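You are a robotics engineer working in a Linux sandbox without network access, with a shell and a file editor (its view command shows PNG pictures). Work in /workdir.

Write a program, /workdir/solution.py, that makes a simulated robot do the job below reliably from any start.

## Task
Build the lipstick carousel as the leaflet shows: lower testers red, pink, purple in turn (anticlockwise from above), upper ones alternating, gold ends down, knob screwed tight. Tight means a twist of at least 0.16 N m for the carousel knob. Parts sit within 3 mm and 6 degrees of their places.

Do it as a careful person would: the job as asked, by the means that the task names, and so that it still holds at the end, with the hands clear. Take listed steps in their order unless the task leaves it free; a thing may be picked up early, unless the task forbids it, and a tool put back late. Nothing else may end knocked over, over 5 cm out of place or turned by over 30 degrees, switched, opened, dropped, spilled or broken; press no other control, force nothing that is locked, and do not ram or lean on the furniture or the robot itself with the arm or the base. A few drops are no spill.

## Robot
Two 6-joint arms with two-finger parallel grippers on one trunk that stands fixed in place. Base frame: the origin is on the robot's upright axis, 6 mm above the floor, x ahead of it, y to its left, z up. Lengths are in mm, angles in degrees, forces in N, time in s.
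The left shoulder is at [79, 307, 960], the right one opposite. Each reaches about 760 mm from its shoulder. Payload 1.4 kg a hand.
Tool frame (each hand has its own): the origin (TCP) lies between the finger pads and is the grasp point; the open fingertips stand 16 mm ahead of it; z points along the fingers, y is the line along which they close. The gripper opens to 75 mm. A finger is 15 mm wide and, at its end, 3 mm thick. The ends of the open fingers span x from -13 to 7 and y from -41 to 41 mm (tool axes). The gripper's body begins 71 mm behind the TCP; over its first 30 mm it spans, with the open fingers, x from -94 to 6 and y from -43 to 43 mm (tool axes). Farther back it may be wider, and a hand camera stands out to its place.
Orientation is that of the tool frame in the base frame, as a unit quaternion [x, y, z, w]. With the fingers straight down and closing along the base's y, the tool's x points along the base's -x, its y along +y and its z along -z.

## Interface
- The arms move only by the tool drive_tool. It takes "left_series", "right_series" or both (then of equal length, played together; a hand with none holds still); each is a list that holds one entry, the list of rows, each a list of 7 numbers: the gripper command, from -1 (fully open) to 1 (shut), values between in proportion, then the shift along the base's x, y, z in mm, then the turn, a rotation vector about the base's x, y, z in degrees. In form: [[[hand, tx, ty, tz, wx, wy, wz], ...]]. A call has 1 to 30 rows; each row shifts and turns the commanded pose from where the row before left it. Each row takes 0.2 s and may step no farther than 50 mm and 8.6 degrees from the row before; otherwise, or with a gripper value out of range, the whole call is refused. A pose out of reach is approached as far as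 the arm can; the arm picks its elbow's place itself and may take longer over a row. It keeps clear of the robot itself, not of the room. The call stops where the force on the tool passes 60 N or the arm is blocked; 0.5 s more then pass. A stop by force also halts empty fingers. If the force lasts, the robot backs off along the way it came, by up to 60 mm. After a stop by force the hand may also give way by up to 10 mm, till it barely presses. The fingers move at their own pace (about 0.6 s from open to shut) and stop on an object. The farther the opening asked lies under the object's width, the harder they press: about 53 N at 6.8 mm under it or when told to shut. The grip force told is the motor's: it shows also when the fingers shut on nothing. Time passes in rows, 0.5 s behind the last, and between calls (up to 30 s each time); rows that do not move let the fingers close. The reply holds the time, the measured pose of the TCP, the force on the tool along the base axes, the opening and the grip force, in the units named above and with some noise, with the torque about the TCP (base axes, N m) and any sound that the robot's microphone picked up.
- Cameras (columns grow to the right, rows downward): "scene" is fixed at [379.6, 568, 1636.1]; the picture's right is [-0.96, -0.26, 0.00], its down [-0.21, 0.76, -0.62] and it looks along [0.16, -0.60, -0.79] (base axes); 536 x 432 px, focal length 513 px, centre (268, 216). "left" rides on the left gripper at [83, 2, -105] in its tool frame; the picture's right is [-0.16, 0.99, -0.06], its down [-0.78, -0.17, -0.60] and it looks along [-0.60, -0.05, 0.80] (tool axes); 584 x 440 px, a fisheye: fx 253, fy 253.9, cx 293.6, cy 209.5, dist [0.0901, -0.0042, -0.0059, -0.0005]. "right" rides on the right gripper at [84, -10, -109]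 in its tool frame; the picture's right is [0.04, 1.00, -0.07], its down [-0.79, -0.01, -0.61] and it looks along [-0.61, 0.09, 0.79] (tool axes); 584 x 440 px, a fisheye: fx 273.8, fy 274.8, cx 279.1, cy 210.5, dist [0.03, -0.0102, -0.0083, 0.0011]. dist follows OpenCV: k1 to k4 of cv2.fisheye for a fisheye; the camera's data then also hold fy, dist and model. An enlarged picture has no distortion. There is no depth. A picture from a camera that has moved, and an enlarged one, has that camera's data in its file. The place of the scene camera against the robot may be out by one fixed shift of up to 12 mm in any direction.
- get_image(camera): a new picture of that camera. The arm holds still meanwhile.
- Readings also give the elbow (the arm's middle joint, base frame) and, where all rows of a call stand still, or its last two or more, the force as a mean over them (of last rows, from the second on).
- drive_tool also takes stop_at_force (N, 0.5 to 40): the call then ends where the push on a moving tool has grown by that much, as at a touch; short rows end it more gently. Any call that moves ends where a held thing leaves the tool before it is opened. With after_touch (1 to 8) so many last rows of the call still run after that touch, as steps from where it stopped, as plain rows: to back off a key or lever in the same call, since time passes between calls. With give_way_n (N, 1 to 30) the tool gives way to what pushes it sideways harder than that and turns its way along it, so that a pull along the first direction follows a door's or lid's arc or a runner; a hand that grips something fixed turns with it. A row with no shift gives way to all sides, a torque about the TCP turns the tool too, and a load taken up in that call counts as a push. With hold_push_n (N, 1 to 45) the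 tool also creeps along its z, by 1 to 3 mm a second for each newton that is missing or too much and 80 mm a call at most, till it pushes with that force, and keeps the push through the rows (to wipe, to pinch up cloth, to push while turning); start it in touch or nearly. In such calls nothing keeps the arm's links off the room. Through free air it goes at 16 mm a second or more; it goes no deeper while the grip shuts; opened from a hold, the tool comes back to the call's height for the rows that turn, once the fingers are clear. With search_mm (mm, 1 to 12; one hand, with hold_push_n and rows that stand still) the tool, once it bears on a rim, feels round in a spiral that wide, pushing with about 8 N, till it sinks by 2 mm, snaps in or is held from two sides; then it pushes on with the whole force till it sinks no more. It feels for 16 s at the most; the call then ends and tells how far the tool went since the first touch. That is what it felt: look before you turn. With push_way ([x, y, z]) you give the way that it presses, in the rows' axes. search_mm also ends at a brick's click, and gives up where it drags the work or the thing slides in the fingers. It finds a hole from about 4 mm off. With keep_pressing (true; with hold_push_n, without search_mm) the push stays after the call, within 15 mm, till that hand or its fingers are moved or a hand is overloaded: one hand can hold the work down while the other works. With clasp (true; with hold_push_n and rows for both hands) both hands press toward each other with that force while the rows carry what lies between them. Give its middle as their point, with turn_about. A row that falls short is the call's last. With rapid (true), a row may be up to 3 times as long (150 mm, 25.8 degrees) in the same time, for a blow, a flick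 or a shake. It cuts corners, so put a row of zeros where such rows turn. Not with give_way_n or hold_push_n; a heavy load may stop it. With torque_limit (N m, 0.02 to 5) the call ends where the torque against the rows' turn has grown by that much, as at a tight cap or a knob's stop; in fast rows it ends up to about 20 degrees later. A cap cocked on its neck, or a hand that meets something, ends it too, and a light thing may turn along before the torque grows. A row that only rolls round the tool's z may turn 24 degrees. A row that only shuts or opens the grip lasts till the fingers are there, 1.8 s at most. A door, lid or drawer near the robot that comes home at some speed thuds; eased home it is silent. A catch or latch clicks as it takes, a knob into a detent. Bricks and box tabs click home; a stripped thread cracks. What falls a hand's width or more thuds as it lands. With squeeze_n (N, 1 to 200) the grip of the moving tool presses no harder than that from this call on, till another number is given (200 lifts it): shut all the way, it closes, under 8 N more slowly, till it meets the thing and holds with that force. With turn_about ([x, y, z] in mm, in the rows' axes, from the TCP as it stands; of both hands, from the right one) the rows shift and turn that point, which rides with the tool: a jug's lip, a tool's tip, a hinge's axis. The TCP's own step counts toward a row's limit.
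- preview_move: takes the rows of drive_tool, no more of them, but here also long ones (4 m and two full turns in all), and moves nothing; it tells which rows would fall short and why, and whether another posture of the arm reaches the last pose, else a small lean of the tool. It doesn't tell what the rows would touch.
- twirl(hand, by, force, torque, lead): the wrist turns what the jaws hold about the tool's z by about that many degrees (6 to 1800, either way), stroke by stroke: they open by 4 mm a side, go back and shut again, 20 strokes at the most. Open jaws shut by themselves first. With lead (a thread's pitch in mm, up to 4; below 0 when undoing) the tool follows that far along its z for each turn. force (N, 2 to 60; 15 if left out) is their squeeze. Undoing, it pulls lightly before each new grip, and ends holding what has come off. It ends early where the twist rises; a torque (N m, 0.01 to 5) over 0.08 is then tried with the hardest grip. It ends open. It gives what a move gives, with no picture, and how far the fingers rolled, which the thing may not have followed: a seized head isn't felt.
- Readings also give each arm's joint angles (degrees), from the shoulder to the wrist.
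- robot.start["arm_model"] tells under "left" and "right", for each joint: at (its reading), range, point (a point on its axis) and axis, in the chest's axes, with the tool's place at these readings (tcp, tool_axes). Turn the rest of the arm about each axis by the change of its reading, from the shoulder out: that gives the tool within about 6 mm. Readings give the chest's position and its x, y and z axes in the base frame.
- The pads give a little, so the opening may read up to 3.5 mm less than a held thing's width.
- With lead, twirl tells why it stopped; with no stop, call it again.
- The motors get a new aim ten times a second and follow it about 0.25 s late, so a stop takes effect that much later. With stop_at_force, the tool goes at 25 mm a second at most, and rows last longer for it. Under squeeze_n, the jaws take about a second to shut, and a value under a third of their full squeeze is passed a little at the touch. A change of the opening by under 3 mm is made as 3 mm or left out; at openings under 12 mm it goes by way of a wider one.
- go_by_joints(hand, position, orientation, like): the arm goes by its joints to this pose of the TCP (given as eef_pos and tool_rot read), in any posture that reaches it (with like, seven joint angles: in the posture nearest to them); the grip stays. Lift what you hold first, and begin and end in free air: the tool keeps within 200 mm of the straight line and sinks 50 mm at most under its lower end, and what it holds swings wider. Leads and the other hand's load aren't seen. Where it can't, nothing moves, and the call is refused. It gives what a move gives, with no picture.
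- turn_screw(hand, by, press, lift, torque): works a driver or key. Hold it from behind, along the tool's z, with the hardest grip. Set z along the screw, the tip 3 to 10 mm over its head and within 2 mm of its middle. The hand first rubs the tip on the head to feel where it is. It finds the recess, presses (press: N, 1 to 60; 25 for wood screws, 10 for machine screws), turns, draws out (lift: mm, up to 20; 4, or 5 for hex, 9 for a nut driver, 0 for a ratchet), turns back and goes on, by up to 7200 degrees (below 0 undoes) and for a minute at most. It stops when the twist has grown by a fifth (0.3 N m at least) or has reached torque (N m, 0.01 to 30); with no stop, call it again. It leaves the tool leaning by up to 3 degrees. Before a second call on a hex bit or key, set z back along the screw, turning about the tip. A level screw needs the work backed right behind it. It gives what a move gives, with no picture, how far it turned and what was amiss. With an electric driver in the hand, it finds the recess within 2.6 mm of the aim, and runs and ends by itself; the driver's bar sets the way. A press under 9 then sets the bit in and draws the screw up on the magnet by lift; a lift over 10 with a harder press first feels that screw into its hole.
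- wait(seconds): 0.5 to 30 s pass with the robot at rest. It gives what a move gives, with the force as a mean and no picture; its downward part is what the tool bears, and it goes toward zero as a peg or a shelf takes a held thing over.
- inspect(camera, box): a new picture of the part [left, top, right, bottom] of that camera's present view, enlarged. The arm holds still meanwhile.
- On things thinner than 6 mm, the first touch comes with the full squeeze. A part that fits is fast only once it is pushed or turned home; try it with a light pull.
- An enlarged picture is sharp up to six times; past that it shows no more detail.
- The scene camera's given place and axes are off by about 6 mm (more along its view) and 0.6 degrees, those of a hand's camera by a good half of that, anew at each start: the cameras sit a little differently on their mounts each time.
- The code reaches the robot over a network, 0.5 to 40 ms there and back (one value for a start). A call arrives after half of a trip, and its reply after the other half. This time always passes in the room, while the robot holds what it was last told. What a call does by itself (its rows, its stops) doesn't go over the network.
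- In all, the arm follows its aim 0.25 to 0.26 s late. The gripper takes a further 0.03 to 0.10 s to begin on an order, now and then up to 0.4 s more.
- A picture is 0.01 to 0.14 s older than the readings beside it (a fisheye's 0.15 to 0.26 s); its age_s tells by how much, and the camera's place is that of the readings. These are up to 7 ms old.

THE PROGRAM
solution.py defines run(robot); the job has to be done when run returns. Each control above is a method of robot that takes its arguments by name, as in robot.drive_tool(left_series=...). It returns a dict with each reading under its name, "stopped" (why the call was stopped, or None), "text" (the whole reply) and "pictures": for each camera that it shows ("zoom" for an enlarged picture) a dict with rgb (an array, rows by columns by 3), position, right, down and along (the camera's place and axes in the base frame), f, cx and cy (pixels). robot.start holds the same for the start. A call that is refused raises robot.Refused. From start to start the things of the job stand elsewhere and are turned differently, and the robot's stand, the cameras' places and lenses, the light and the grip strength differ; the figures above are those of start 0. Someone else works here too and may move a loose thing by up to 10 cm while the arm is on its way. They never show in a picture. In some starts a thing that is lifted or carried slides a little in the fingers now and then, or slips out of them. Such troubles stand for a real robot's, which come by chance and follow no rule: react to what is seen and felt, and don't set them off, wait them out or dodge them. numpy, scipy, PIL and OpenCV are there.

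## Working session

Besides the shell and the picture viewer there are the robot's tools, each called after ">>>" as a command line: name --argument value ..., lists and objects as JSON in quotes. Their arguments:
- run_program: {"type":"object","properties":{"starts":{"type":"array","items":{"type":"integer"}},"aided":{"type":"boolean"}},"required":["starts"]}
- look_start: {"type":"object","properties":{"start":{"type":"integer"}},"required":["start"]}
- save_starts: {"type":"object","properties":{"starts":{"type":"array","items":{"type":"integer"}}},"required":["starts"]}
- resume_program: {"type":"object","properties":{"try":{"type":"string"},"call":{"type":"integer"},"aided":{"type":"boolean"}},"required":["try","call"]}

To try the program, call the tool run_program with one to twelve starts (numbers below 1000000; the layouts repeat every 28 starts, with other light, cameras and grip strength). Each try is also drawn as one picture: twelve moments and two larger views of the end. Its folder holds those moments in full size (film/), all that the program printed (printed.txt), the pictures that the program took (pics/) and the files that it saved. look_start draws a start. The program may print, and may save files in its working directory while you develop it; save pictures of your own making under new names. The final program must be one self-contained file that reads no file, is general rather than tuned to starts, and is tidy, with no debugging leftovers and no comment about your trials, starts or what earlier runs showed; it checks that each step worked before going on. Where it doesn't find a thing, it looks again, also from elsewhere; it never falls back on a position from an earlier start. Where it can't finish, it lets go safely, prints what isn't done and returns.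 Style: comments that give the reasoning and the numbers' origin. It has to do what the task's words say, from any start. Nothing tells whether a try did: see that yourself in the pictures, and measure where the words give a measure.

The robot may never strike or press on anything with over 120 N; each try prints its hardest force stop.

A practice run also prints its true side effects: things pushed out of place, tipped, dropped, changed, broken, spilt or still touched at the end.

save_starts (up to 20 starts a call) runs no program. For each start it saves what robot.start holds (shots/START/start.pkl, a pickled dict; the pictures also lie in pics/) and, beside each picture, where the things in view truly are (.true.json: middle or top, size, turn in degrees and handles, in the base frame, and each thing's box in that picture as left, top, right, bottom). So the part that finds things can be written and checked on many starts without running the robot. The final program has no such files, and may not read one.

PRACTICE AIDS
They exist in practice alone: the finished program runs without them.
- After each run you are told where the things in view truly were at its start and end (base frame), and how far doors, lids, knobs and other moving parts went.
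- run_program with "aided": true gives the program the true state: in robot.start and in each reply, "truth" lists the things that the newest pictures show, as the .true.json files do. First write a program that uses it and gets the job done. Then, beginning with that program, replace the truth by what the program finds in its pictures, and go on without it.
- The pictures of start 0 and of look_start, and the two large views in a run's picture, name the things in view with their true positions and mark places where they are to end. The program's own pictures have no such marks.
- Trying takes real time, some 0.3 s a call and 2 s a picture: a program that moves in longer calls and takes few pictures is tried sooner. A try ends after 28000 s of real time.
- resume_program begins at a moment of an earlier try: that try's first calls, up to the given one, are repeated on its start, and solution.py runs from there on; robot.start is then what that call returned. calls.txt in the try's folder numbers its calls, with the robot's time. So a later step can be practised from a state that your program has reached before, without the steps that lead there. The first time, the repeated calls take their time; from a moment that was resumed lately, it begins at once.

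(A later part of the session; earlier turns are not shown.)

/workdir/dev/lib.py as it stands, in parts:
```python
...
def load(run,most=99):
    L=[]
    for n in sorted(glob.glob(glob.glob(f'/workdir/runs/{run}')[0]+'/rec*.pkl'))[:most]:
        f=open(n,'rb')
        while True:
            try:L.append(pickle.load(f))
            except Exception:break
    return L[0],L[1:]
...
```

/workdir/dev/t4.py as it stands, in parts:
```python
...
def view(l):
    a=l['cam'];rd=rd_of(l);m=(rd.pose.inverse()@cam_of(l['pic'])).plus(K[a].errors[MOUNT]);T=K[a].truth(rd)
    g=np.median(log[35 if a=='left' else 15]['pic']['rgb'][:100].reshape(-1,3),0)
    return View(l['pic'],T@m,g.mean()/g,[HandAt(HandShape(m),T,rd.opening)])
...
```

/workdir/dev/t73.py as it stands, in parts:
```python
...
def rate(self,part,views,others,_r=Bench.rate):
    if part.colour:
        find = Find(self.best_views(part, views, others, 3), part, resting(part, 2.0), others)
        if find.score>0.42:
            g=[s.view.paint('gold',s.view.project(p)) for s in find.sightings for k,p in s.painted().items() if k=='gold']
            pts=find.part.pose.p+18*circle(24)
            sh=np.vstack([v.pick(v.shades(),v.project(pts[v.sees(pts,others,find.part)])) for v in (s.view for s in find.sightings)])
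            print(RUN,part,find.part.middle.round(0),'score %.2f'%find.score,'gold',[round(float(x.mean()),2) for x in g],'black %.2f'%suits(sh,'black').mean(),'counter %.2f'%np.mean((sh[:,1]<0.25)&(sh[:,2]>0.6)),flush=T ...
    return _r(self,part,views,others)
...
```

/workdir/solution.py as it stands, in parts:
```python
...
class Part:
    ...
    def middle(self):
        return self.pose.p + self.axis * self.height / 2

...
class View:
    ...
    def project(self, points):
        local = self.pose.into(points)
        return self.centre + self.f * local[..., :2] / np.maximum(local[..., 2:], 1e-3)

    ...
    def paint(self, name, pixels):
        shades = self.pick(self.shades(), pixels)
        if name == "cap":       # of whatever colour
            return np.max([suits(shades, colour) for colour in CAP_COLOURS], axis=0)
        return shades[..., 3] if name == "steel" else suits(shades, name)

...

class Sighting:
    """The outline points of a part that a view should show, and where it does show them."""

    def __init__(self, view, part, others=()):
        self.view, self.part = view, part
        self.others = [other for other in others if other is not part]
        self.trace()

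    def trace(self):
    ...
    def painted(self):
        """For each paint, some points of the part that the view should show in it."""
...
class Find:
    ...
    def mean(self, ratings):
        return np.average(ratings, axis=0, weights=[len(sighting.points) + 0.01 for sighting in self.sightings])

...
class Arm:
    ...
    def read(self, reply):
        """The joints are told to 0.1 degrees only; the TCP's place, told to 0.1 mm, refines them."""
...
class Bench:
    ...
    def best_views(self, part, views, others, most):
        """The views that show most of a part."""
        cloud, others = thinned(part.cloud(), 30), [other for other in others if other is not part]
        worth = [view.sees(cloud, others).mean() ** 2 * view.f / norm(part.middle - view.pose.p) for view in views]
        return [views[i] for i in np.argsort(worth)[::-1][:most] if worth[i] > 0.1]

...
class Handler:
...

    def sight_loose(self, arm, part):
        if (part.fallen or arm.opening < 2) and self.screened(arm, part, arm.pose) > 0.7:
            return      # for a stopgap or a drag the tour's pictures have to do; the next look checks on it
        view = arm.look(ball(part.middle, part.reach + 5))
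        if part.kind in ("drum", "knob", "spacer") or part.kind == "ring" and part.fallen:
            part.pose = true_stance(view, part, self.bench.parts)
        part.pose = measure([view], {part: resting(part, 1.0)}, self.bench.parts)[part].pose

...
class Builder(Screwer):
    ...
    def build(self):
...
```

```bash
cd /workdir; cat src/20_shapes.py | sed -n 1,215p
```

```text
# --------------------------------------------------------------------------
# Shapes of the parts and of the hand
# --------------------------------------------------------------------------
# Every part is turned about an upright axis.  A profile lists its corners from
# the underside outward and up: radius, height, whether the corner shows as a
# line inside the outline, and the paint of the face that follows.  The sizes
# were measured on enlarged pictures and hold for a foot of 136 mm; the kit's
# common scale is measured in the survey.

FOOT = [(0, 0, 0, None), (68, 0, 0, "maroon"), (68, 7, 0, None), (66.9, 8.6, 0, None), (65.8, 9.5, 0, "maroon"),
        (17, 18, 0, None), (4.9, 18, 0, None), (4.9, 204.2, 0, None), (3.55, 206, 0, None), (3.55, 216.5, 0, None),
        (2.8, 217.6, 0, None), (0, 217.6, 0, None)]
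RING = [(5.4, 2, 0, None), (7.5, 0, 1, "steel"), (16.3, 0, 0, None), (16.95, 0.5, 0, "steel"), (16.95, 3.5, 1, "black"),
        (16.95, 5.5, 1, "steel"), (16.95, 8.5, 0, None), (16.3, 9, 0, "steel"), (7.5, 9, 1, None), (5.4, 7, 1, None),
        (5.4, 2, 0, None)]
SPACER = [(5.4, 10, 0, None), (5.4, 2, 1, None), (7.5, 0, 0, "maroon"), (10.9, 0, 0, "maroon"), (10.9, 50, 0, "maroon"),
          (7.5, 50, 0, None), (5.4, 48, 1, None), (5.4, 40, 0, None)]
DRUM = [(5.4, 2, 0, None), (7.5, 0, 0, "maroon"), (21.95, 0, 0, "maroon"), (21.95, 46, 0, "maroon"),
        (5.4, 46, 1, None), (5.4, 36, 0, None)]
KNOB = [(4, 8, 0, None), (4, 1.5, 0, None), (5.5, 0, 0, "gold"), (9, 0, 0, "gold"), (9, 3.9, 0, None),
        (14.95, 3.9, 0, "gold"), (14.95, 13.8, 1, None), (14.95, 16.2, 0, None), (14.2, 17.4, 0, "gold"),
        (6.5, 21.6, 0, "gold"), (0, 22, 0, None)]
TESTER = [(0, 0, 0, "gold"), (8.85, 0, 0, None), (9.35, 0.55, 0, "gold"), (9.4, 25.5, 1, "cap"), (9.4, 66, 0, None),
          (9.2, 67.5, 0, None), (6, 69.8, 0, "cap"), (0, 70, 0, None)]
CUP = [(13.3, 4, 0, "cream"), (13.25, 19.4, 0, None), (12.9, 20, 0, None), (11.6, 20, 0, None), (10.1, 18.5, 1, None),
       (10.1, 4, 0, None)]
# One of the rack's cups, with its share of the rack's floor.
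SOCKET = [(34, 0, 0, None), (34, 4, 0, None), (13.2, 4, 0, None), (13.2, 19, 0, None), (10, 19, 0, None)]
SEAT, CUP_DEPTH = FOOT[5][1], CUP[2][1] - CUP[0][1]


def plate_profile(radius):
    return [(5.4, 2, 0, None), (7.5, 0, 1, "cream"), (radius, 0, 1, "gold"), (radius, 3.3, 1, "cream"),
            (14, 4, 0, "cream"), (14, 36, 1, "cream"), (5.4, 36, 1, None), (5.4, 26, 0, None)]


class Shape:
    """Turned pieces, each (x, y, profile), and the cylinders (x, y, radius, low, high) that they fill."""

    def __init__(self, pieces, solids, cups=()):
        self.pieces = [(np.array([x, y, 0.0]), np.array([c[:3] for c in profile], float), [c[3] for c in profile])
                       for x, y, profile in pieces]
        self.solids = np.array(solids, float)
        self.cups = np.array(cups, float)
        self.radius, self.height = self.pieces[0][1][:, :2].max(axis=0)
        self.skin, self.skin_normals, self.skin_paints = self._skin()

    def _skin(self):
        """Points all over the faces, about 5 mm apart (9 on the wide discs)."""
        points, normals, paints = [], [], []
        for centre, corners, faces in self.pieces:
            for (r0, z0, _), (r1, z1, _), paint in zip(corners, corners[1:], faces):
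                length = np.hypot(r1 - r0, z1 - z0)
                step = 9.0 if abs(r1 - r0) > 30 else 5.0
                rows = int(np.ceil(length / step))
                for share in (np.arange(rows) + 0.5) / rows:
                    r, z = r0 + share * (r1 - r0), z0 + share * (z1 - z0)
                    out = circle(max(5, int(2 * np.pi * r / step)))
                    points.append(centre + r * out + z * UP)
                    normals.append((out * (z1 - z0) - UP * (r1 - r0)) / length)
                    paints += [paint or ""] * len(out)
        return np.vstack(points), np.vstack(normals), np.array(paints)

    def outline(self, eye, pixel):
        """Points on the lines seen from eye, about 5 pixels (of that size) apart, their tangents and normals."""
        found = []
        for centre, corners, _ in self.pieces:
            e = eye - centre
            run = np.diff(corners[:, :2], axis=0)
            lengths = norm(run)
            normals = np.c_[run[:, 1], -run[:, 0]] / lengths[:, None]
            for k, (r, z, marked) in enumerate(corners[:-1]):
                nr, nz = normals[k]
                # The two lines along which a flank turns away from the eye.
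                if abs(nr) > 0.35 and lengths[k] > 2.5:
                    cosine = (r - nz * (e[2] - z) / nr) / max(np.hypot(e[0], e[1]), 1e-6)
                    count = int(np.clip(lengths[k] / (5 * pixel), 1, 40))
                    along = corners[k, :2] + np.outer((np.arange(count) + 0.5) / count, run[k])
                    for sign in (-1, 1) if nr > 0 and abs(cosine) < 1 else ():
                        out = level(bearing(e) + sign * np.degrees(np.arccos(cosine)))
                        found.append(np.c_[centre + np.outer(along[:, 0], out) + np.outer(along[:, 1], UP),
                                           np.tile(np.r_[nr * UP - nz * out, nr * out + nz * UP], (count, 1))])
                if k == 0:
                    continue
                # A corner shows where one of its faces is turned away, or as a marked line
                # where both faces are seen at least 2 pixels wide.
                out = circle(int(np.clip(2 * np.pi * r / (5 * pixel), 12, 120 if r > 30 else 60)))
                points = r * out + z * UP
                sight = unit(e - points)
                facing = np.c_[np.sum(sight * out, axis=1), sight[:, 2]] @ normals[k - 1:k + 1].T
                convex = run[k - 1, 0] * run[k, 1] - run[k - 1, 1] * run[k, 0] > 0
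                shows = (facing[:, 0] * facing[:, 1] < 0) & convex
                if marked:
                    shows |= (facing * lengths[k - 1:k + 1]).min(axis=1) > min(2 * pixel, 0.8)
                mean = unit(normals[k - 1] + normals[k])
                found.append(np.c_[centre + points, np.cross(UP, out), mean[0] * out + mean[1] * UP][shows])
        return np.hsplit(np.vstack(found), 3)


def circle(count):
    angles = (np.arange(count) + 0.5) * 2 * np.pi / count
    return np.c_[np.cos(angles), np.sin(angles), np.zeros(count)]


def ball(middle, radius):
    return middle + radius * np.vstack([circle(8), UP, -UP])


def plain_shape(profile):
    radius, height = np.max([c[:2] for c in profile], axis=0)
    return Shape([(0, 0, profile)], [(0, 0, radius, 0, height)])


def plate_shape(radius, count, pitch_radius):
    cups = [pitch_radius * level(360.0 * i / count) + CUP[0][1] * UP for i in range(count)]
    return Shape([(0, 0, plate_profile(radius))] + [(x, y, CUP) for x, y, _ in cups],
                 [(0, 0, radius, 0, 4), (0, 0, 14, 4, 36)] + [(x, y, 13.2, 4, 20) for x, y, _ in cups], cups)


SHAPES = {"foot": Shape([(0, 0, FOOT)],
                        [(0, 0, 68, 0, 9), (0, 0, 30, 9, 16), (0, 0, 5, 9, 204), (0, 0, 3.6, 204, 217)]),
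          "ring": plain_shape(RING), "spacer": plain_shape(SPACER), "drum": plain_shape(DRUM),
          "knob": Shape([(0, 0, KNOB)], [(0, 0, 14.9, 3.9, 16.5), (0, 0, 9, 0, 20)]),
          "tester": Shape([(0, 0, TESTER)], [(0, 0, 9.4, 0, 68), (0, 0, 6, 68, 70)]),
          "socket": Shape([(0, 0, SOCKET)], [(0, 0, 34, 0, 4), (0, 0, 13.2, 4, 19)]),
          "carousel": plain_shape([(0, 0, 0, None), (70, 0, 0, None), (70, 30, 0, None), (55, 198, 0, None),
                                   (0, 228, 0, None)]),
          "large plate": plate_shape(69, 6, 52.2), "small plate": plate_shape(59, 4, 42.3)}


class Part:
    """A thing of the kit.  Its pose is that of the middle of its underside."""

    def __init__(self, kind, pose, scale, colour=None):
        self.kind, self.pose, self.scale, self.colour = kind, pose, scale, colour
        self.shape = SHAPES[kind]
        self.sunk = -1.0        # up to this height a cup of the rack hides it
        self.riders = {}        # the testers on a plate, by the numbers of their cups

    def __str__(self):
        return f"{self.colour} {self.kind}" if self.colour else self.kind

    def at(self, pose):
        twin = copy.copy(self)
        twin.pose = pose
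        return twin

    def reversed(self):
        """A twin in the same place, end for end."""
        return self.at(self.pose.turned(180 * self.pose.R[:, 0], self.middle))

    @property
    def reversible(self):
        """Whether both ends are alike."""
        return self.kind in ("ring", "spacer")

    @property
    def axis(self):
        return self.pose.R[:, 2]

    @property
    def radius(self):
        return self.scale * self.shape.radius

    @property
    def height(self):
        return self.scale * self.shape.height

    @property
    def middle(self):
        return self.pose.p + self.axis * self.height / 2

    @property
    def top(self):
        return self.pose.p + self.axis * self.height

    @property
    def badge(self):
        """A point amid the part's own paint: on a disc, in a tester's cap, else in the middle."""
        return self.pose.p + self.axis * (6 if self.shape.radius > 50 else self.height * (0.8 if self.colour else 0.5))

    @property
    def reach(self):
        """The radius of a ball about the middle that holds it all."""
        return np.hypot(self.radius, self.height / 2)

    @property
    def lean(self):
        return norm(turn_onto(UP, self.axis)) if self.axis[2] > -0.9999 else 180.0

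    @property
    def fallen(self):
        return self.axis[2] < 0.978     # by over 12 degrees

    def cloud(self):
        return self.pose.out(self.scale * self.shape.skin)

    def distance(self, points):
        """Of each point from the part's cylinders; below zero inside."""
        local, solids = self.pose.into(points)[:, None], self.scale * self.shape.solids
        aside = norm(local[..., :2] - solids[:, :2]) - solids[:, 2]
        return np.maximum(aside, np.maximum(solids[:, 3] - local[..., 2], local[..., 2] - solids[:, 4])).min(axis=1)

    def hides(self, points, eye, grow):
        """Which points the part's cylinders, grown by that much, hide from eye."""
        a = self.pose.into(points)
        d = self.pose.into(eye) - a
        d[np.abs(d[:, 2]) < 1e-6, 2] = 1e-6
        hidden = np.zeros(len(a), bool)
        dd = d[:, 0] ** 2 + d[:, 1] ** 2 + 1e-9
        for x, y, r, low, high in self.scale * self.shape.solids:
            ox, oy = a[:, 0] - x, a[:, 1] - y
            nearest = -(ox * d[:, 0] + oy * d[:, 1]) / dd
            half = np.sqrt(np.maximum(nearest ** 2 - (ox ** 2 + oy ** 2 - (r + grow) ** 2) / dd, 0))
            t0, t1 = (low - grow - a[:, 2]) / d[:, 2], (high + grow - a[:, 2]) / d[:, 2]
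```

```bash
cd /workdir; cat dev/lib.py; ls dev; ls runs/053_start113 | head -40; cat dev/x_drop4.py; grep -l -i replay dev/*.py
```

```text
import os
os.environ['OPENBLAS_NUM_THREADS']='1'
import glob,os,sys
_src=''.join(open(f).read() for f in sorted(glob.glob('/workdir/src/[0-9]*.py'))+['/workdir/dev/hooks.py'])
if open('/workdir/dev/_all.py').read()!=_src:
    _t='/workdir/dev/_all%d'%os.getpid();open(_t,'w').write(_src);os.replace(_t,'/workdir/dev/_all.py')
from _all import *
import _all as S
import pickle,json,time
np.set_printoptions(precision=2,suppress=True,linewidth=160)
def truth(s):
    T={}
    for c in('scene','left','right'):
        for t in json.load(open(f'/workdir/shots/{s}/pics/000_{c}.true.json'))['things']:
            T[(t['name'],tuple(t['centre']))]=t
    return list(T.values())
def mont(ims,n,path='/workdir/dev/a.png',sz=None):
    H=max(i.shape[0] for i in ims);W=max(i.shape[1] for i in ims);o=[]
    for i in ims:
        c=np.zeros((H,W,3),np.uint8);c[:i.shape[0],:i.shape[1]]=i
        if sz: c=cv2.resize(c,(sz,sz*H//W),interpolation=cv2.INTER_AREA)
        o.append(c)
    while len(o)%n:o.append(np.zeros_like(o[0]))
    cv2.imwrite(path,np.vstack([np.hstack(o[i:i+n]) for i in range(0,len(o),n)]))
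def rd_of(l,play=0):
    a=l['cam'];r=l['r'];return Reading(Pose(r[a+'_eef_pos'],Rotation.from_quat(r[a+'_tool_rot']).as_matrix()),np.array(r[a+'_joint angles'])[JOINTS],play,r[a+'_opening'])
def cam_of(p): return Pose(p['position'],turn(turn_of(np.c_[p['right'],p['down'],p['along']])))
def load(run,most=99):
    L=[]
    for n in sorted(glob.glob(glob.glob(f'/workdir/runs/{run}')[0]+'/rec*.pkl'))[:most]:
        f=open(n,'rb')
        while True:
            try:L.append(pickle.load(f))
            except Exception:break
    return L[0],L[1:]
def survey_views(run,n=None):
    "rebuild the views of a recorded run"
    st,L=load(run,1 if n==18 else 99)
    class R: start=st
    rb=R();B=Bench(rb);V=[]
    for name,k,r in L:
        if name=='inspect':
            if k['camera']=='scene': continue
            rb.inspect=lambda **k:r;a=getattr(B,k['camera']);V.append(a.look(a.camera.out([[0,0,1]])))
            if len(V)==n:break
        elif name!='get_image':
            for a in B.arms:a.read(r)
    return st,B,V
KN={'carousel foot':'foot','thrust ring':'ring','large carousel plate':'large plate','small carousel plate':'small plate','spacer tube':'spacer','sign drum':'drum','carousel knob':'knob'}
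def tname(t): return KN.get(t['name'],t['name'].replace('lipstick ',''))
def compare(B,T,quiet=False):
    P=[];Q=[];miss=[]
    for t in T:
        c=[p for p in B.parts if str(p)==tname(t) and norm(p.middle-t['centre'])<32]
        if c:P.append(c[0].middle);Q.append(t['centre'])
        else: miss.append((tname(t),t['centre']))
    P=np.array(P);Q=np.array(Q);p=P-P.mean(0);q=Q-Q.mean(0);R=Rotation.align_vectors(p,q)[0];q=R.apply(q);k=(p*q).sum()/(q*q).sum()
    return f"shift {P.mean(0)-Q.mean(0)} turn {R.as_rotvec(degrees=True)} stretch {k:.4f} res {(p-k*q).std(0)} MISS {miss}"
def measures(run):
    "recorded measure() calls, rebuilt with the present classes"
    T,out=pickle.load(open('/tmp/m_%s.pkl'%run,'rb'))
    for e in out:
        parts=[]
        for d in e['parts']:
            p=Part(d['kind'],Pose(*d['pose']),d['scale'],d['colour']);p.sunk=d['sunk'];parts.append(p)
        views=[]
        for d in e['views']:
            v=View(d['pic'],Pose(*d['pose']),d['gains'],[HandAt(HandShape(Pose(*m)),Pose(*p),o) for m,p,o in d['hands']]);v.spread=d['spread'];views.append(v)
        B={}
        for i,(p,steps) in e['beliefs'].items():
            b=Belief(Pose(*p),1,1);b.steps=steps;B[parts[i]]=b
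        yield e,views,B,parts

def fix(b,f):
    p,R=pickle.load(open('/workdir/dev/edges.pkl','rb'))[f.split('/')[-2]];b.bench.edge=Pose([p[0],0,b.bench.table],R);return b
_all.py
a.png
all0.png
all12.png
all24.png
b.png
build.sh
close.py
crop.py
dims.py
drums.py
e1.py
e2.py
e3.py
e4.py
e5.py
e6.py
e7.py
e8.py
e9.py
ed.py
edges.pkl
exp_base.py
fitk.py
hooks.py
kin.py
kn.py
knobs.json
lg.sh
lib.py
lm.py
m.py
m1.py
mont.py
moves.py
multi.sh
mv.py
rec.py
replay.py
replay2.py
resume.sh
rr.py
sfm.py
st.py
t1.py
t10.py
t11.py
t12.py
t13.py
t14.py
t15.py
t16.py
t17.py
t18.py
t19.py
t2.py
t20.py
t21.py
t22.py
t23.py
t24.py
t25.py
t26.py
t27.py
t28.py
t29.py
t3.py
t30.py
t31.py
t32.py
t33.py
t34.py
t35.py
t4.py
t40.py
t41.py
t42.py
t43.py
t44.py
t45.py
t46.py
t47.py
t5.py
t50.py
t51.py
t52.py
t53.py
t54.py
t55.py
t56.py
t57.py
t58.py
t59.py
t6.py
t60.py
t61.py
t62.py
t63.py
t64.py
t65.py
t66.py
t67.py
t68.py
t69.py
t7.py
t70.py
t71.py
t72.py
t73.py
t8.py
t9.py
x_aisle.py
x_drop.py
x_drop2.py
x_drop3.py
x_drop4.py
x_one.py
x_pin.py
x_pin2.py
x_stop11.py
x_stopreach.py
x_tight.py
x_two.py
zl.py
calls.txt
ck_112.pkl
ck_125.pkl
ck_203.pkl
ck_228.pkl
ck_248.pkl
ck_335.pkl
ck_353.pkl
ck_407.pkl
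ck_44.pkl
ck_461.pkl
ck_506.pkl
ck_557.pkl
ck_87.pkl
d_0049_0_ring.jpg
d_0053_0_ring.jpg
d_0057_0_ring.jpg
d_0059_0_ring.jpg
d_0061_0_ring.jpg
d_0063_0_ring.jpg
d_0068_0_ring_foot.jpg
d_0068_1_ring_foot.jpg
d_0071_0_ring_foot.jpg
d_0071_1_ring_foot.jpg
d_0074_0_ring_foot.jpg
d_0074_1_ring_foot.jpg
d_0077_0_ring_foot.jpg
d_0077_1_ring_foot.jpg
d_0080_0_ring_foot.jpg
d_0080_1_ring_foot.jpg
d_0087_0_ring.jpg
d_0087_1_ring.jpg
d_0090_0_large_plate.jpg
d_0092_0_large_plate.jpg
d_0094_0_large_plate.jpg
d_0099_0_large_plate_foot.jpg
d_0099_1_large_plate_foot.jpg
d_0102_0_large_plate_foot.jpg
d_0102_1_large_plate_foot.jpg
d_0105_0_large_plate_foot.jpg

DROPS={3:1,5:1,6:1,8:1,12:1,13:1,15:1}
_enter=Fitter.enter
def _dropping(self,arm,*a):
    part=arm.held
    if DROPS.get(len(self.stack),0)>0:
        DROPS[len(self.stack)]-=1;rng=np.random.default_rng(int(abs(part.pose.p[0])*1000));drive=arm.drive
        def cut(commands,**k):
            del arm.drive
            n=int(rng.integers(3,max(4,min(26,len(commands)-3))));rows=[]
            for i,c in enumerate(commands[:n+2]):
                rows.append([arm.grip if i<n else float(1-2*(arm.opening+6)/75),*map(float,c.minus(arm.command))]);arm.command=c
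            r=arm.robot.drive_tool(**{arm.side+'_series':[rows]},rapid=bool(max(norm(np.array(rows)[:,1:4]))>49 or max(norm(np.array(rows)[:,4:]))>8.5));arm.read(r)
            arm.set_fingers(0);note('DROP',part,n,part.pose.p)
            raise Stopped('the held thing left the tool')
        arm.drive=cut
    return _enter(self,arm,*a)
Fitter.enter=_dropping
Screwer.tighten=lambda *a:print('DONE but for tightening')
_rec=Builder.recover
def _r(self,t,n):
    if n>=4: raise Unfinished('dev stop')
    return _rec(self,t,n)
Builder.recover=_r
_st=Builder.step
Builder.step=lambda s:_st(s) or len(s.stack)>15
dev/replay.py
dev/replay2.py
```

```bash
cd /workdir; cat dev/replay.py; echo ----; cat dev/replay2.py; echo; cat dev/rr.py; grep -n "DROP\|again\|TROUBLE\|CHECKPOINT" runs/053_start113/log.txt | head -70
```

```text
"""replay.py RUN : runs the run's own solution on its record, saves each measure() call as plain data"""
import os,sys,pickle,tempfile,numpy as np
os.environ['OPENBLAS_NUM_THREADS']='1'
run=sys.argv[1];d='/workdir/runs/'+run
f=open(d+'/rec.pkl','rb');st=pickle.load(f)
class End(BaseException):pass
class R:
    start=st;n=0
    class Refused(Exception):pass
    def __getattr__(s,name):
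        def call(**k):
            try:nm,kk,r=pickle.load(f)
            except Exception: raise End
            assert nm==name,(nm,name,R.n);R.n+=1;return r
        return call
G={'__name__':'sol'};exec(compile(open(d+'/solution.py').read(),'sol','exec'),G);G['_LOG'][0]=False
out=[];m=G['measure'];pp=lambda p:(p.p.copy(),p.R.copy())
pt=lambda p:dict(kind=p.kind,colour=p.colour,pose=pp(p.pose),sunk=p.sunk,scale=p.scale)
def measure(views,beliefs,others,*a,**k):
    e=dict(n=R.n,parts=[pt(p) for p in others],beliefs={others.index(p):(pp(b.pose),b.steps) for p,b in beliefs.items()},
      views=[dict(pic=dict(rgb=v.rgb,f=v.f,cx=v.centre[0]+.5,cy=v.centre[1]+.5),pose=pp(v.expected),gains=v.gains.copy(),spread=v.spread,side=v.arm.side,
         hands=[(pp(a.seen_mount),pp(a.pose),a.opening) for a in(v.arm,v.arm.other)]) for v in views])
    t=m(views,beliefs,others,*a,**k);e['twins']={others.index(p):pp(q.pose) for p,q in t.items()};e['vposes']=[pp(v.pose) for v in views];out.append(e);return t
G['measure']=measure
os.chdir(tempfile.mkdtemp());R.truth=None;R.last=st;G['REC']=R()
try:G['_run'](G['REC'])
except (End,Exception) as e:print('ended',repr(e))
pickle.dump((st.get('truth'),out),open('/tmp/m_%s.pkl'%run,'wb'));print(len(out))
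----
"""replay2.py RUN : replays a run's own solution on its record; saves the measure() calls on spacer, drum, knob, ring"""
import os,sys,pickle,glob,numpy as np
os.environ['OPENBLAS_NUM_THREADS']='1'
run=sys.argv[1];d='/workdir/runs/'+run
def recs():
    for n in sorted(glob.glob(d+'/rec*.pkl')):
        f=open(n,'rb')
        while True:
            try: yield pickle.load(f)
            except Exception: break
it=recs();st=next(it)
class End(BaseException):pass
class R:
    start=st;n=0;truth=None;last=st
    class Refused(Exception):pass
    def __getattr__(s,name):
        def call(**k):
            try:nm,kk,r=next(it)
            except StopIteration: raise End
            assert nm==name,(nm,name,R.n);R.n+=1
            if name=='inspect':R.truth=r.get('truth')
            return r
        return call
G={'__name__':'sol'};exec(compile(open(d+'/solution.py').read(),'sol','exec'),G);G['_LOG'][0]=False;G['REC']=R()
G['show']=G['checkpoint']=G['check']=lambda *a:None
out=[];m=G['measure'];pp=lambda p:(p.p.copy(),p.R.copy())
pt=lambda p:dict(kind=p.kind,colour=p.colour,pose=pp(p.pose),sunk=p.sunk,scale=p.scale)
def measure(views,beliefs,others):
    if list(beliefs)[0].kind in('spacer','drum','knob') and all(p in others for p in beliefs):
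        out.append(dict(n=R.n,by=sys._getframe(1).f_code.co_name,truth=R.truth,table=B.bench.table,parts=[pt(p) for p in others],beliefs={others.index(p):(pp(b.pose),b.steps) for p,b in beliefs.items()},
          views=[dict(pic=dict(rgb=v.rgb,f=v.f,cx=v.centre[0]+.5,cy=v.centre[1]+.5),pose=pp(v.expected),gains=v.gains.copy(),spread=v.spread,side=v.arm.side,
           hands=[(pp(a.given_mount),pp(a.pose),a.opening) for a in(v.arm,v.arm.other)]) for v in views]))
        r=m(views,beliefs,others);out[-1]['got']=pp(r[list(beliefs)[0]].pose);out[-1]['vp']=[pp(v.pose) for v in views];return r
    return m(views,beliefs,others)
G['measure']=measure
for f in sorted(glob.glob(d+'/ck_*.pkl'),key=lambda s:int(s.split('_')[-1][:-4])):
    B=G['restore'](f)
    if len(B.stack)==9: break
for _ in range(int(f.split('_')[-1][:-4])): next(it);R.n+=1
try: B.build()
except (End,Exception) as e: print(run,repr(e))
pickle.dump((None,out),open('/tmp/m_%s.pkl'%run,'wb'));print(run,len(out),R.n)

from lib import *
st,L=load(sys.argv[1]);a,b=int(sys.argv[2]),int(sys.argv[3]);names=sys.argv[4:]
for n in range(a,b+1):
    name,k,r=L[n-1];side=k.get('camera') or k.get('hand') or ('left' if 'left_series' in k else 'right')
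    if name=='inspect': print(n,'look',side,end=' ')
    else: print(n,name[:5],side,len(k.get(side+'_series',[[]])[0]),r['clock'],r[side+'_eef_pos'],'F',r[side+'_ft_force'],'T',r[side+'_torque'],'op',r[side+'_opening'],r[side+'_grasp_force'],r['stopped'] or '',{q:r[q] for q in r if 'sound' in q or 'hear' in q} or '',end=' ')
    print([(tname(t),t['centre'],t['tilt'],t['yaw']) for t in r.get('truth',[]) if any(x in t['name'] for x in names)])
89:44: CHECKPOINT 55.40
182:87: CHECKPOINT 147.30
241:112: CHECKPOINT 183.60
262:125: DROP red tester 8 [498.35 -23.99 818.65]
263:125: TROUBLE the held thing left the tool
264:125: CHECKPOINT 203.80
340:173: again red tester ([451.65 -14.28 756.30] [-0.78 0.62 -0.02] None)
409:203: CHECKPOINT 312.00
468:228: CHECKPOINT 336.80
497:248: DROP pink tester 4 [457.70 -190.37 846.69]
498:248: TROUBLE the held thing left the tool
499:248: CHECKPOINT 364.60
547:296: again pink tester ([456.73 -196.20 789.21] [0.00 0.00 1.00] None)
643:335: CHECKPOINT 471.80
667:353: DROP red tester 16 [484.34 22.99 873.13]
668:353: TROUBLE the held thing left the tool
669:353: CHECKPOINT 504.10
749:407: again red tester None
750:407: TROUBLE the red tester is not seen where it should be
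751:407: CHECKPOINT 597.50
835:461: again red tester None
836:461: TROUBLE the red tester is not seen where it should be
837:461: CHECKPOINT 696.70
912:506: again red tester None
913:506: TROUBLE the red tester is not seen where it should be
914:506: CHECKPOINT 749.90
995:557: again red tester None
996:557: TROUBLE the red tester is not seen where it should be
997:557: CHECKPOINT 859.80
```

```bash
cd /workdir; cat > dev/replay3.py <<'E'
"""replay3.py RUN : replays a run's own solution on its record; prints gold shares of testers"""
import os,sys,pickle,glob,numpy as np
os.environ['OPENBLAS_NUM_THREADS']='1'
run=sys.argv[1];d='/workdir/runs/'+run
def recs():
    for n in sorted(glob.glob(d+'/rec*.pkl')):
        f=open(n,'rb')
        while True:
            try: yield pickle.load(f)
            except Exception: break
it=recs();st=next(it)
class End(BaseException):pass
class R:
    start=st;n=0;truth=None;last=st
    class Refused(Exception):pass
    def __getattr__(s,name):
        def call(**k):
            try:nm,kk,r=next(it)
            except StopIteration: raise End
            assert nm==name,(nm,name,R.n);R.n+=1
            return r
        return call
G={'__name__':'sol'};exec(compile(open(d+'/solution.py').read(),'sol','exec'),G);G['_LOG'][0]=False;G['REC']=R()
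G['show']=G['checkpoint']=G['check']=lambda *a:None
def gold(ss):
    o=[]
    for s in ss:
        p=s.painted().get('gold')
        o.append('-' if p is None else '%.2f/%d'%(s.view.paint('gold',s.view.project(p)).mean(),len(p)))
    return ' '.join(o)
m=G['measure']
def measure(views,beliefs,others):
    r=m(views,beliefs,others);p=list(beliefs)[0]
    if p.colour and sys._getframe(1).f_code.co_name=='sight_loose':
        t=r[p];print(run,R.n,'LOOSE',t,t.middle.round(0),'lean %.0f sunk %d'%(t.lean,t.sunk),gold([G['Sighting'](views[0],t,[o for o in others if o is not p])]),flush=True)
    return r
G['measure']=measure
_r=G['Bench'].rate
def rate(self,part,views,others):
    sc,t=_r(self,part,views,others)
    if part.colour and sc>0.42:
        vs=self.best_views(part,views,others,3)
        print(run,R.n,'RATE',t,t.middle.round(0),'lean %.0f sunk %d'%(t.lean,t.sunk),'score %.2f'%sc,gold([G['Sighting'](v,t,[o for o in others if o is not part]) for v in vs]),flush=True)
    return sc,t
G['Bench'].rate=rate
f=sorted(glob.glob(d+'/ck_*.pkl'),key=lambda s:int(s.split('_')[-1][:-4]))[0]
B=G['restore'](f)
for _ in range(int(f.split('_')[-1][:-4])): next(it);R.n+=1
try: B.build()
except (End,Exception) as e: print(run,repr(e))
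print(run,'end',R.n)
E
export OPENBLAS_NUM_THREADS=1
(python dev/replay3.py 053_start113; python dev/replay3.py 053_start119) > /tmp/g1.txt 2>&1 &
(python dev/replay3.py 053_start122; python dev/replay3.py 053_start137) > /tmp/g2.txt 2>&1 ; wait; grep -v "LOOSE\|RATE" /tmp/g1.txt /tmp/g2.txt; wc -l /tmp/g?.txt
```

```text
/tmp/g1.txt:Trouble: the held thing left the tool.
/tmp/g1.txt:Trouble: the held thing left the tool.
/tmp/g1.txt:Trouble: the held thing left the tool.
/tmp/g1.txt:Trouble: the red tester is not seen where it should be.
/tmp/g1.txt:Trouble: the red tester is not seen where it should be.
/tmp/g1.txt:Trouble: the red tester is not seen where it should be.
/tmp/g1.txt:Trouble: the red tester is not seen where it should be.
/tmp/g1.txt:053_start113 Unfinished('dev stop')
/tmp/g1.txt:053_start113 end 557
/tmp/g1.txt:Trouble: the held thing left the tool.
/tmp/g1.txt:Trouble: the held thing left the tool.
/tmp/g1.txt:Trouble: the held thing left the tool.
/tmp/g1.txt:Trouble: the held thing left the tool.
/tmp/g1.txt:Trouble: the held thing left the tool.
/tmp/g1.txt:Trouble: the held thing left the tool.
/tmp/g1.txt:Trouble: the orange tester is not seen where it should be.
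/tmp/g1.txt:Trouble: the orange tester is not seen where it should be.
/tmp/g1.txt:Trouble: the orange tester is not seen where it should be.
/tmp/g1.txt:Trouble: the orange tester is not seen where it should be.
/tmp/g1.txt:Trouble: the orange tester is not seen where it should be.
/tmp/g1.txt:053_start119 Unfinished('dev stop')
/tmp/g1.txt:053_start119 end 1239
/tmp/g2.txt:Trouble: the held thing left the tool.
/tmp/g2.txt:Trouble: the held thing left the tool.
/tmp/g2.txt:Trouble: the held thing left the tool.
/tmp/g2.txt:Trouble: the held thing left the tool.
/tmp/g2.txt:Trouble: the held thing left the tool.
/tmp/g2.txt:Trouble: the held thing left the tool.
/tmp/g2.txt:Trouble: the held thing left the tool.
/tmp/g2.txt:053_start122 end 968
/tmp/g2.txt:Trouble: the held thing left the tool.
/tmp/g2.txt:Trouble: the held thing left the tool.
/tmp/g2.txt:Trouble: the fingers did not close on the red tester.
/tmp/g2.txt:Trouble: the red tester is out of reach.
/tmp/g2.txt:Trouble: the red tester is not seen where it should be.
/tmp/g2.txt:Trouble: the held thing left the tool.
/tmp/g2.txt:Trouble: the held thing left the tool.
/tmp/g2.txt:Trouble: the held thing left the tool.
/tmp/g2.txt:Trouble: the held thing left the tool.
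/tmp/g2.txt:Trouble: the brown tester is not seen where it should be.
/tmp/g2.txt:Trouble: the brown tester is not seen where it should be.
/tmp/g2.txt:Trouble: the brown tester is not seen where it should be.
/tmp/g2.txt:Trouble: the brown tester is not seen where it should be.
/tmp/g2.txt:Trouble: the brown tester is not seen where it should be.
/tmp/g2.txt:053_start137 Unfinished('dev stop')
/tmp/g2.txt:053_start137 end 1293
  293 /tmp/g1.txt
  285 /tmp/g2.txt
  578 total
```

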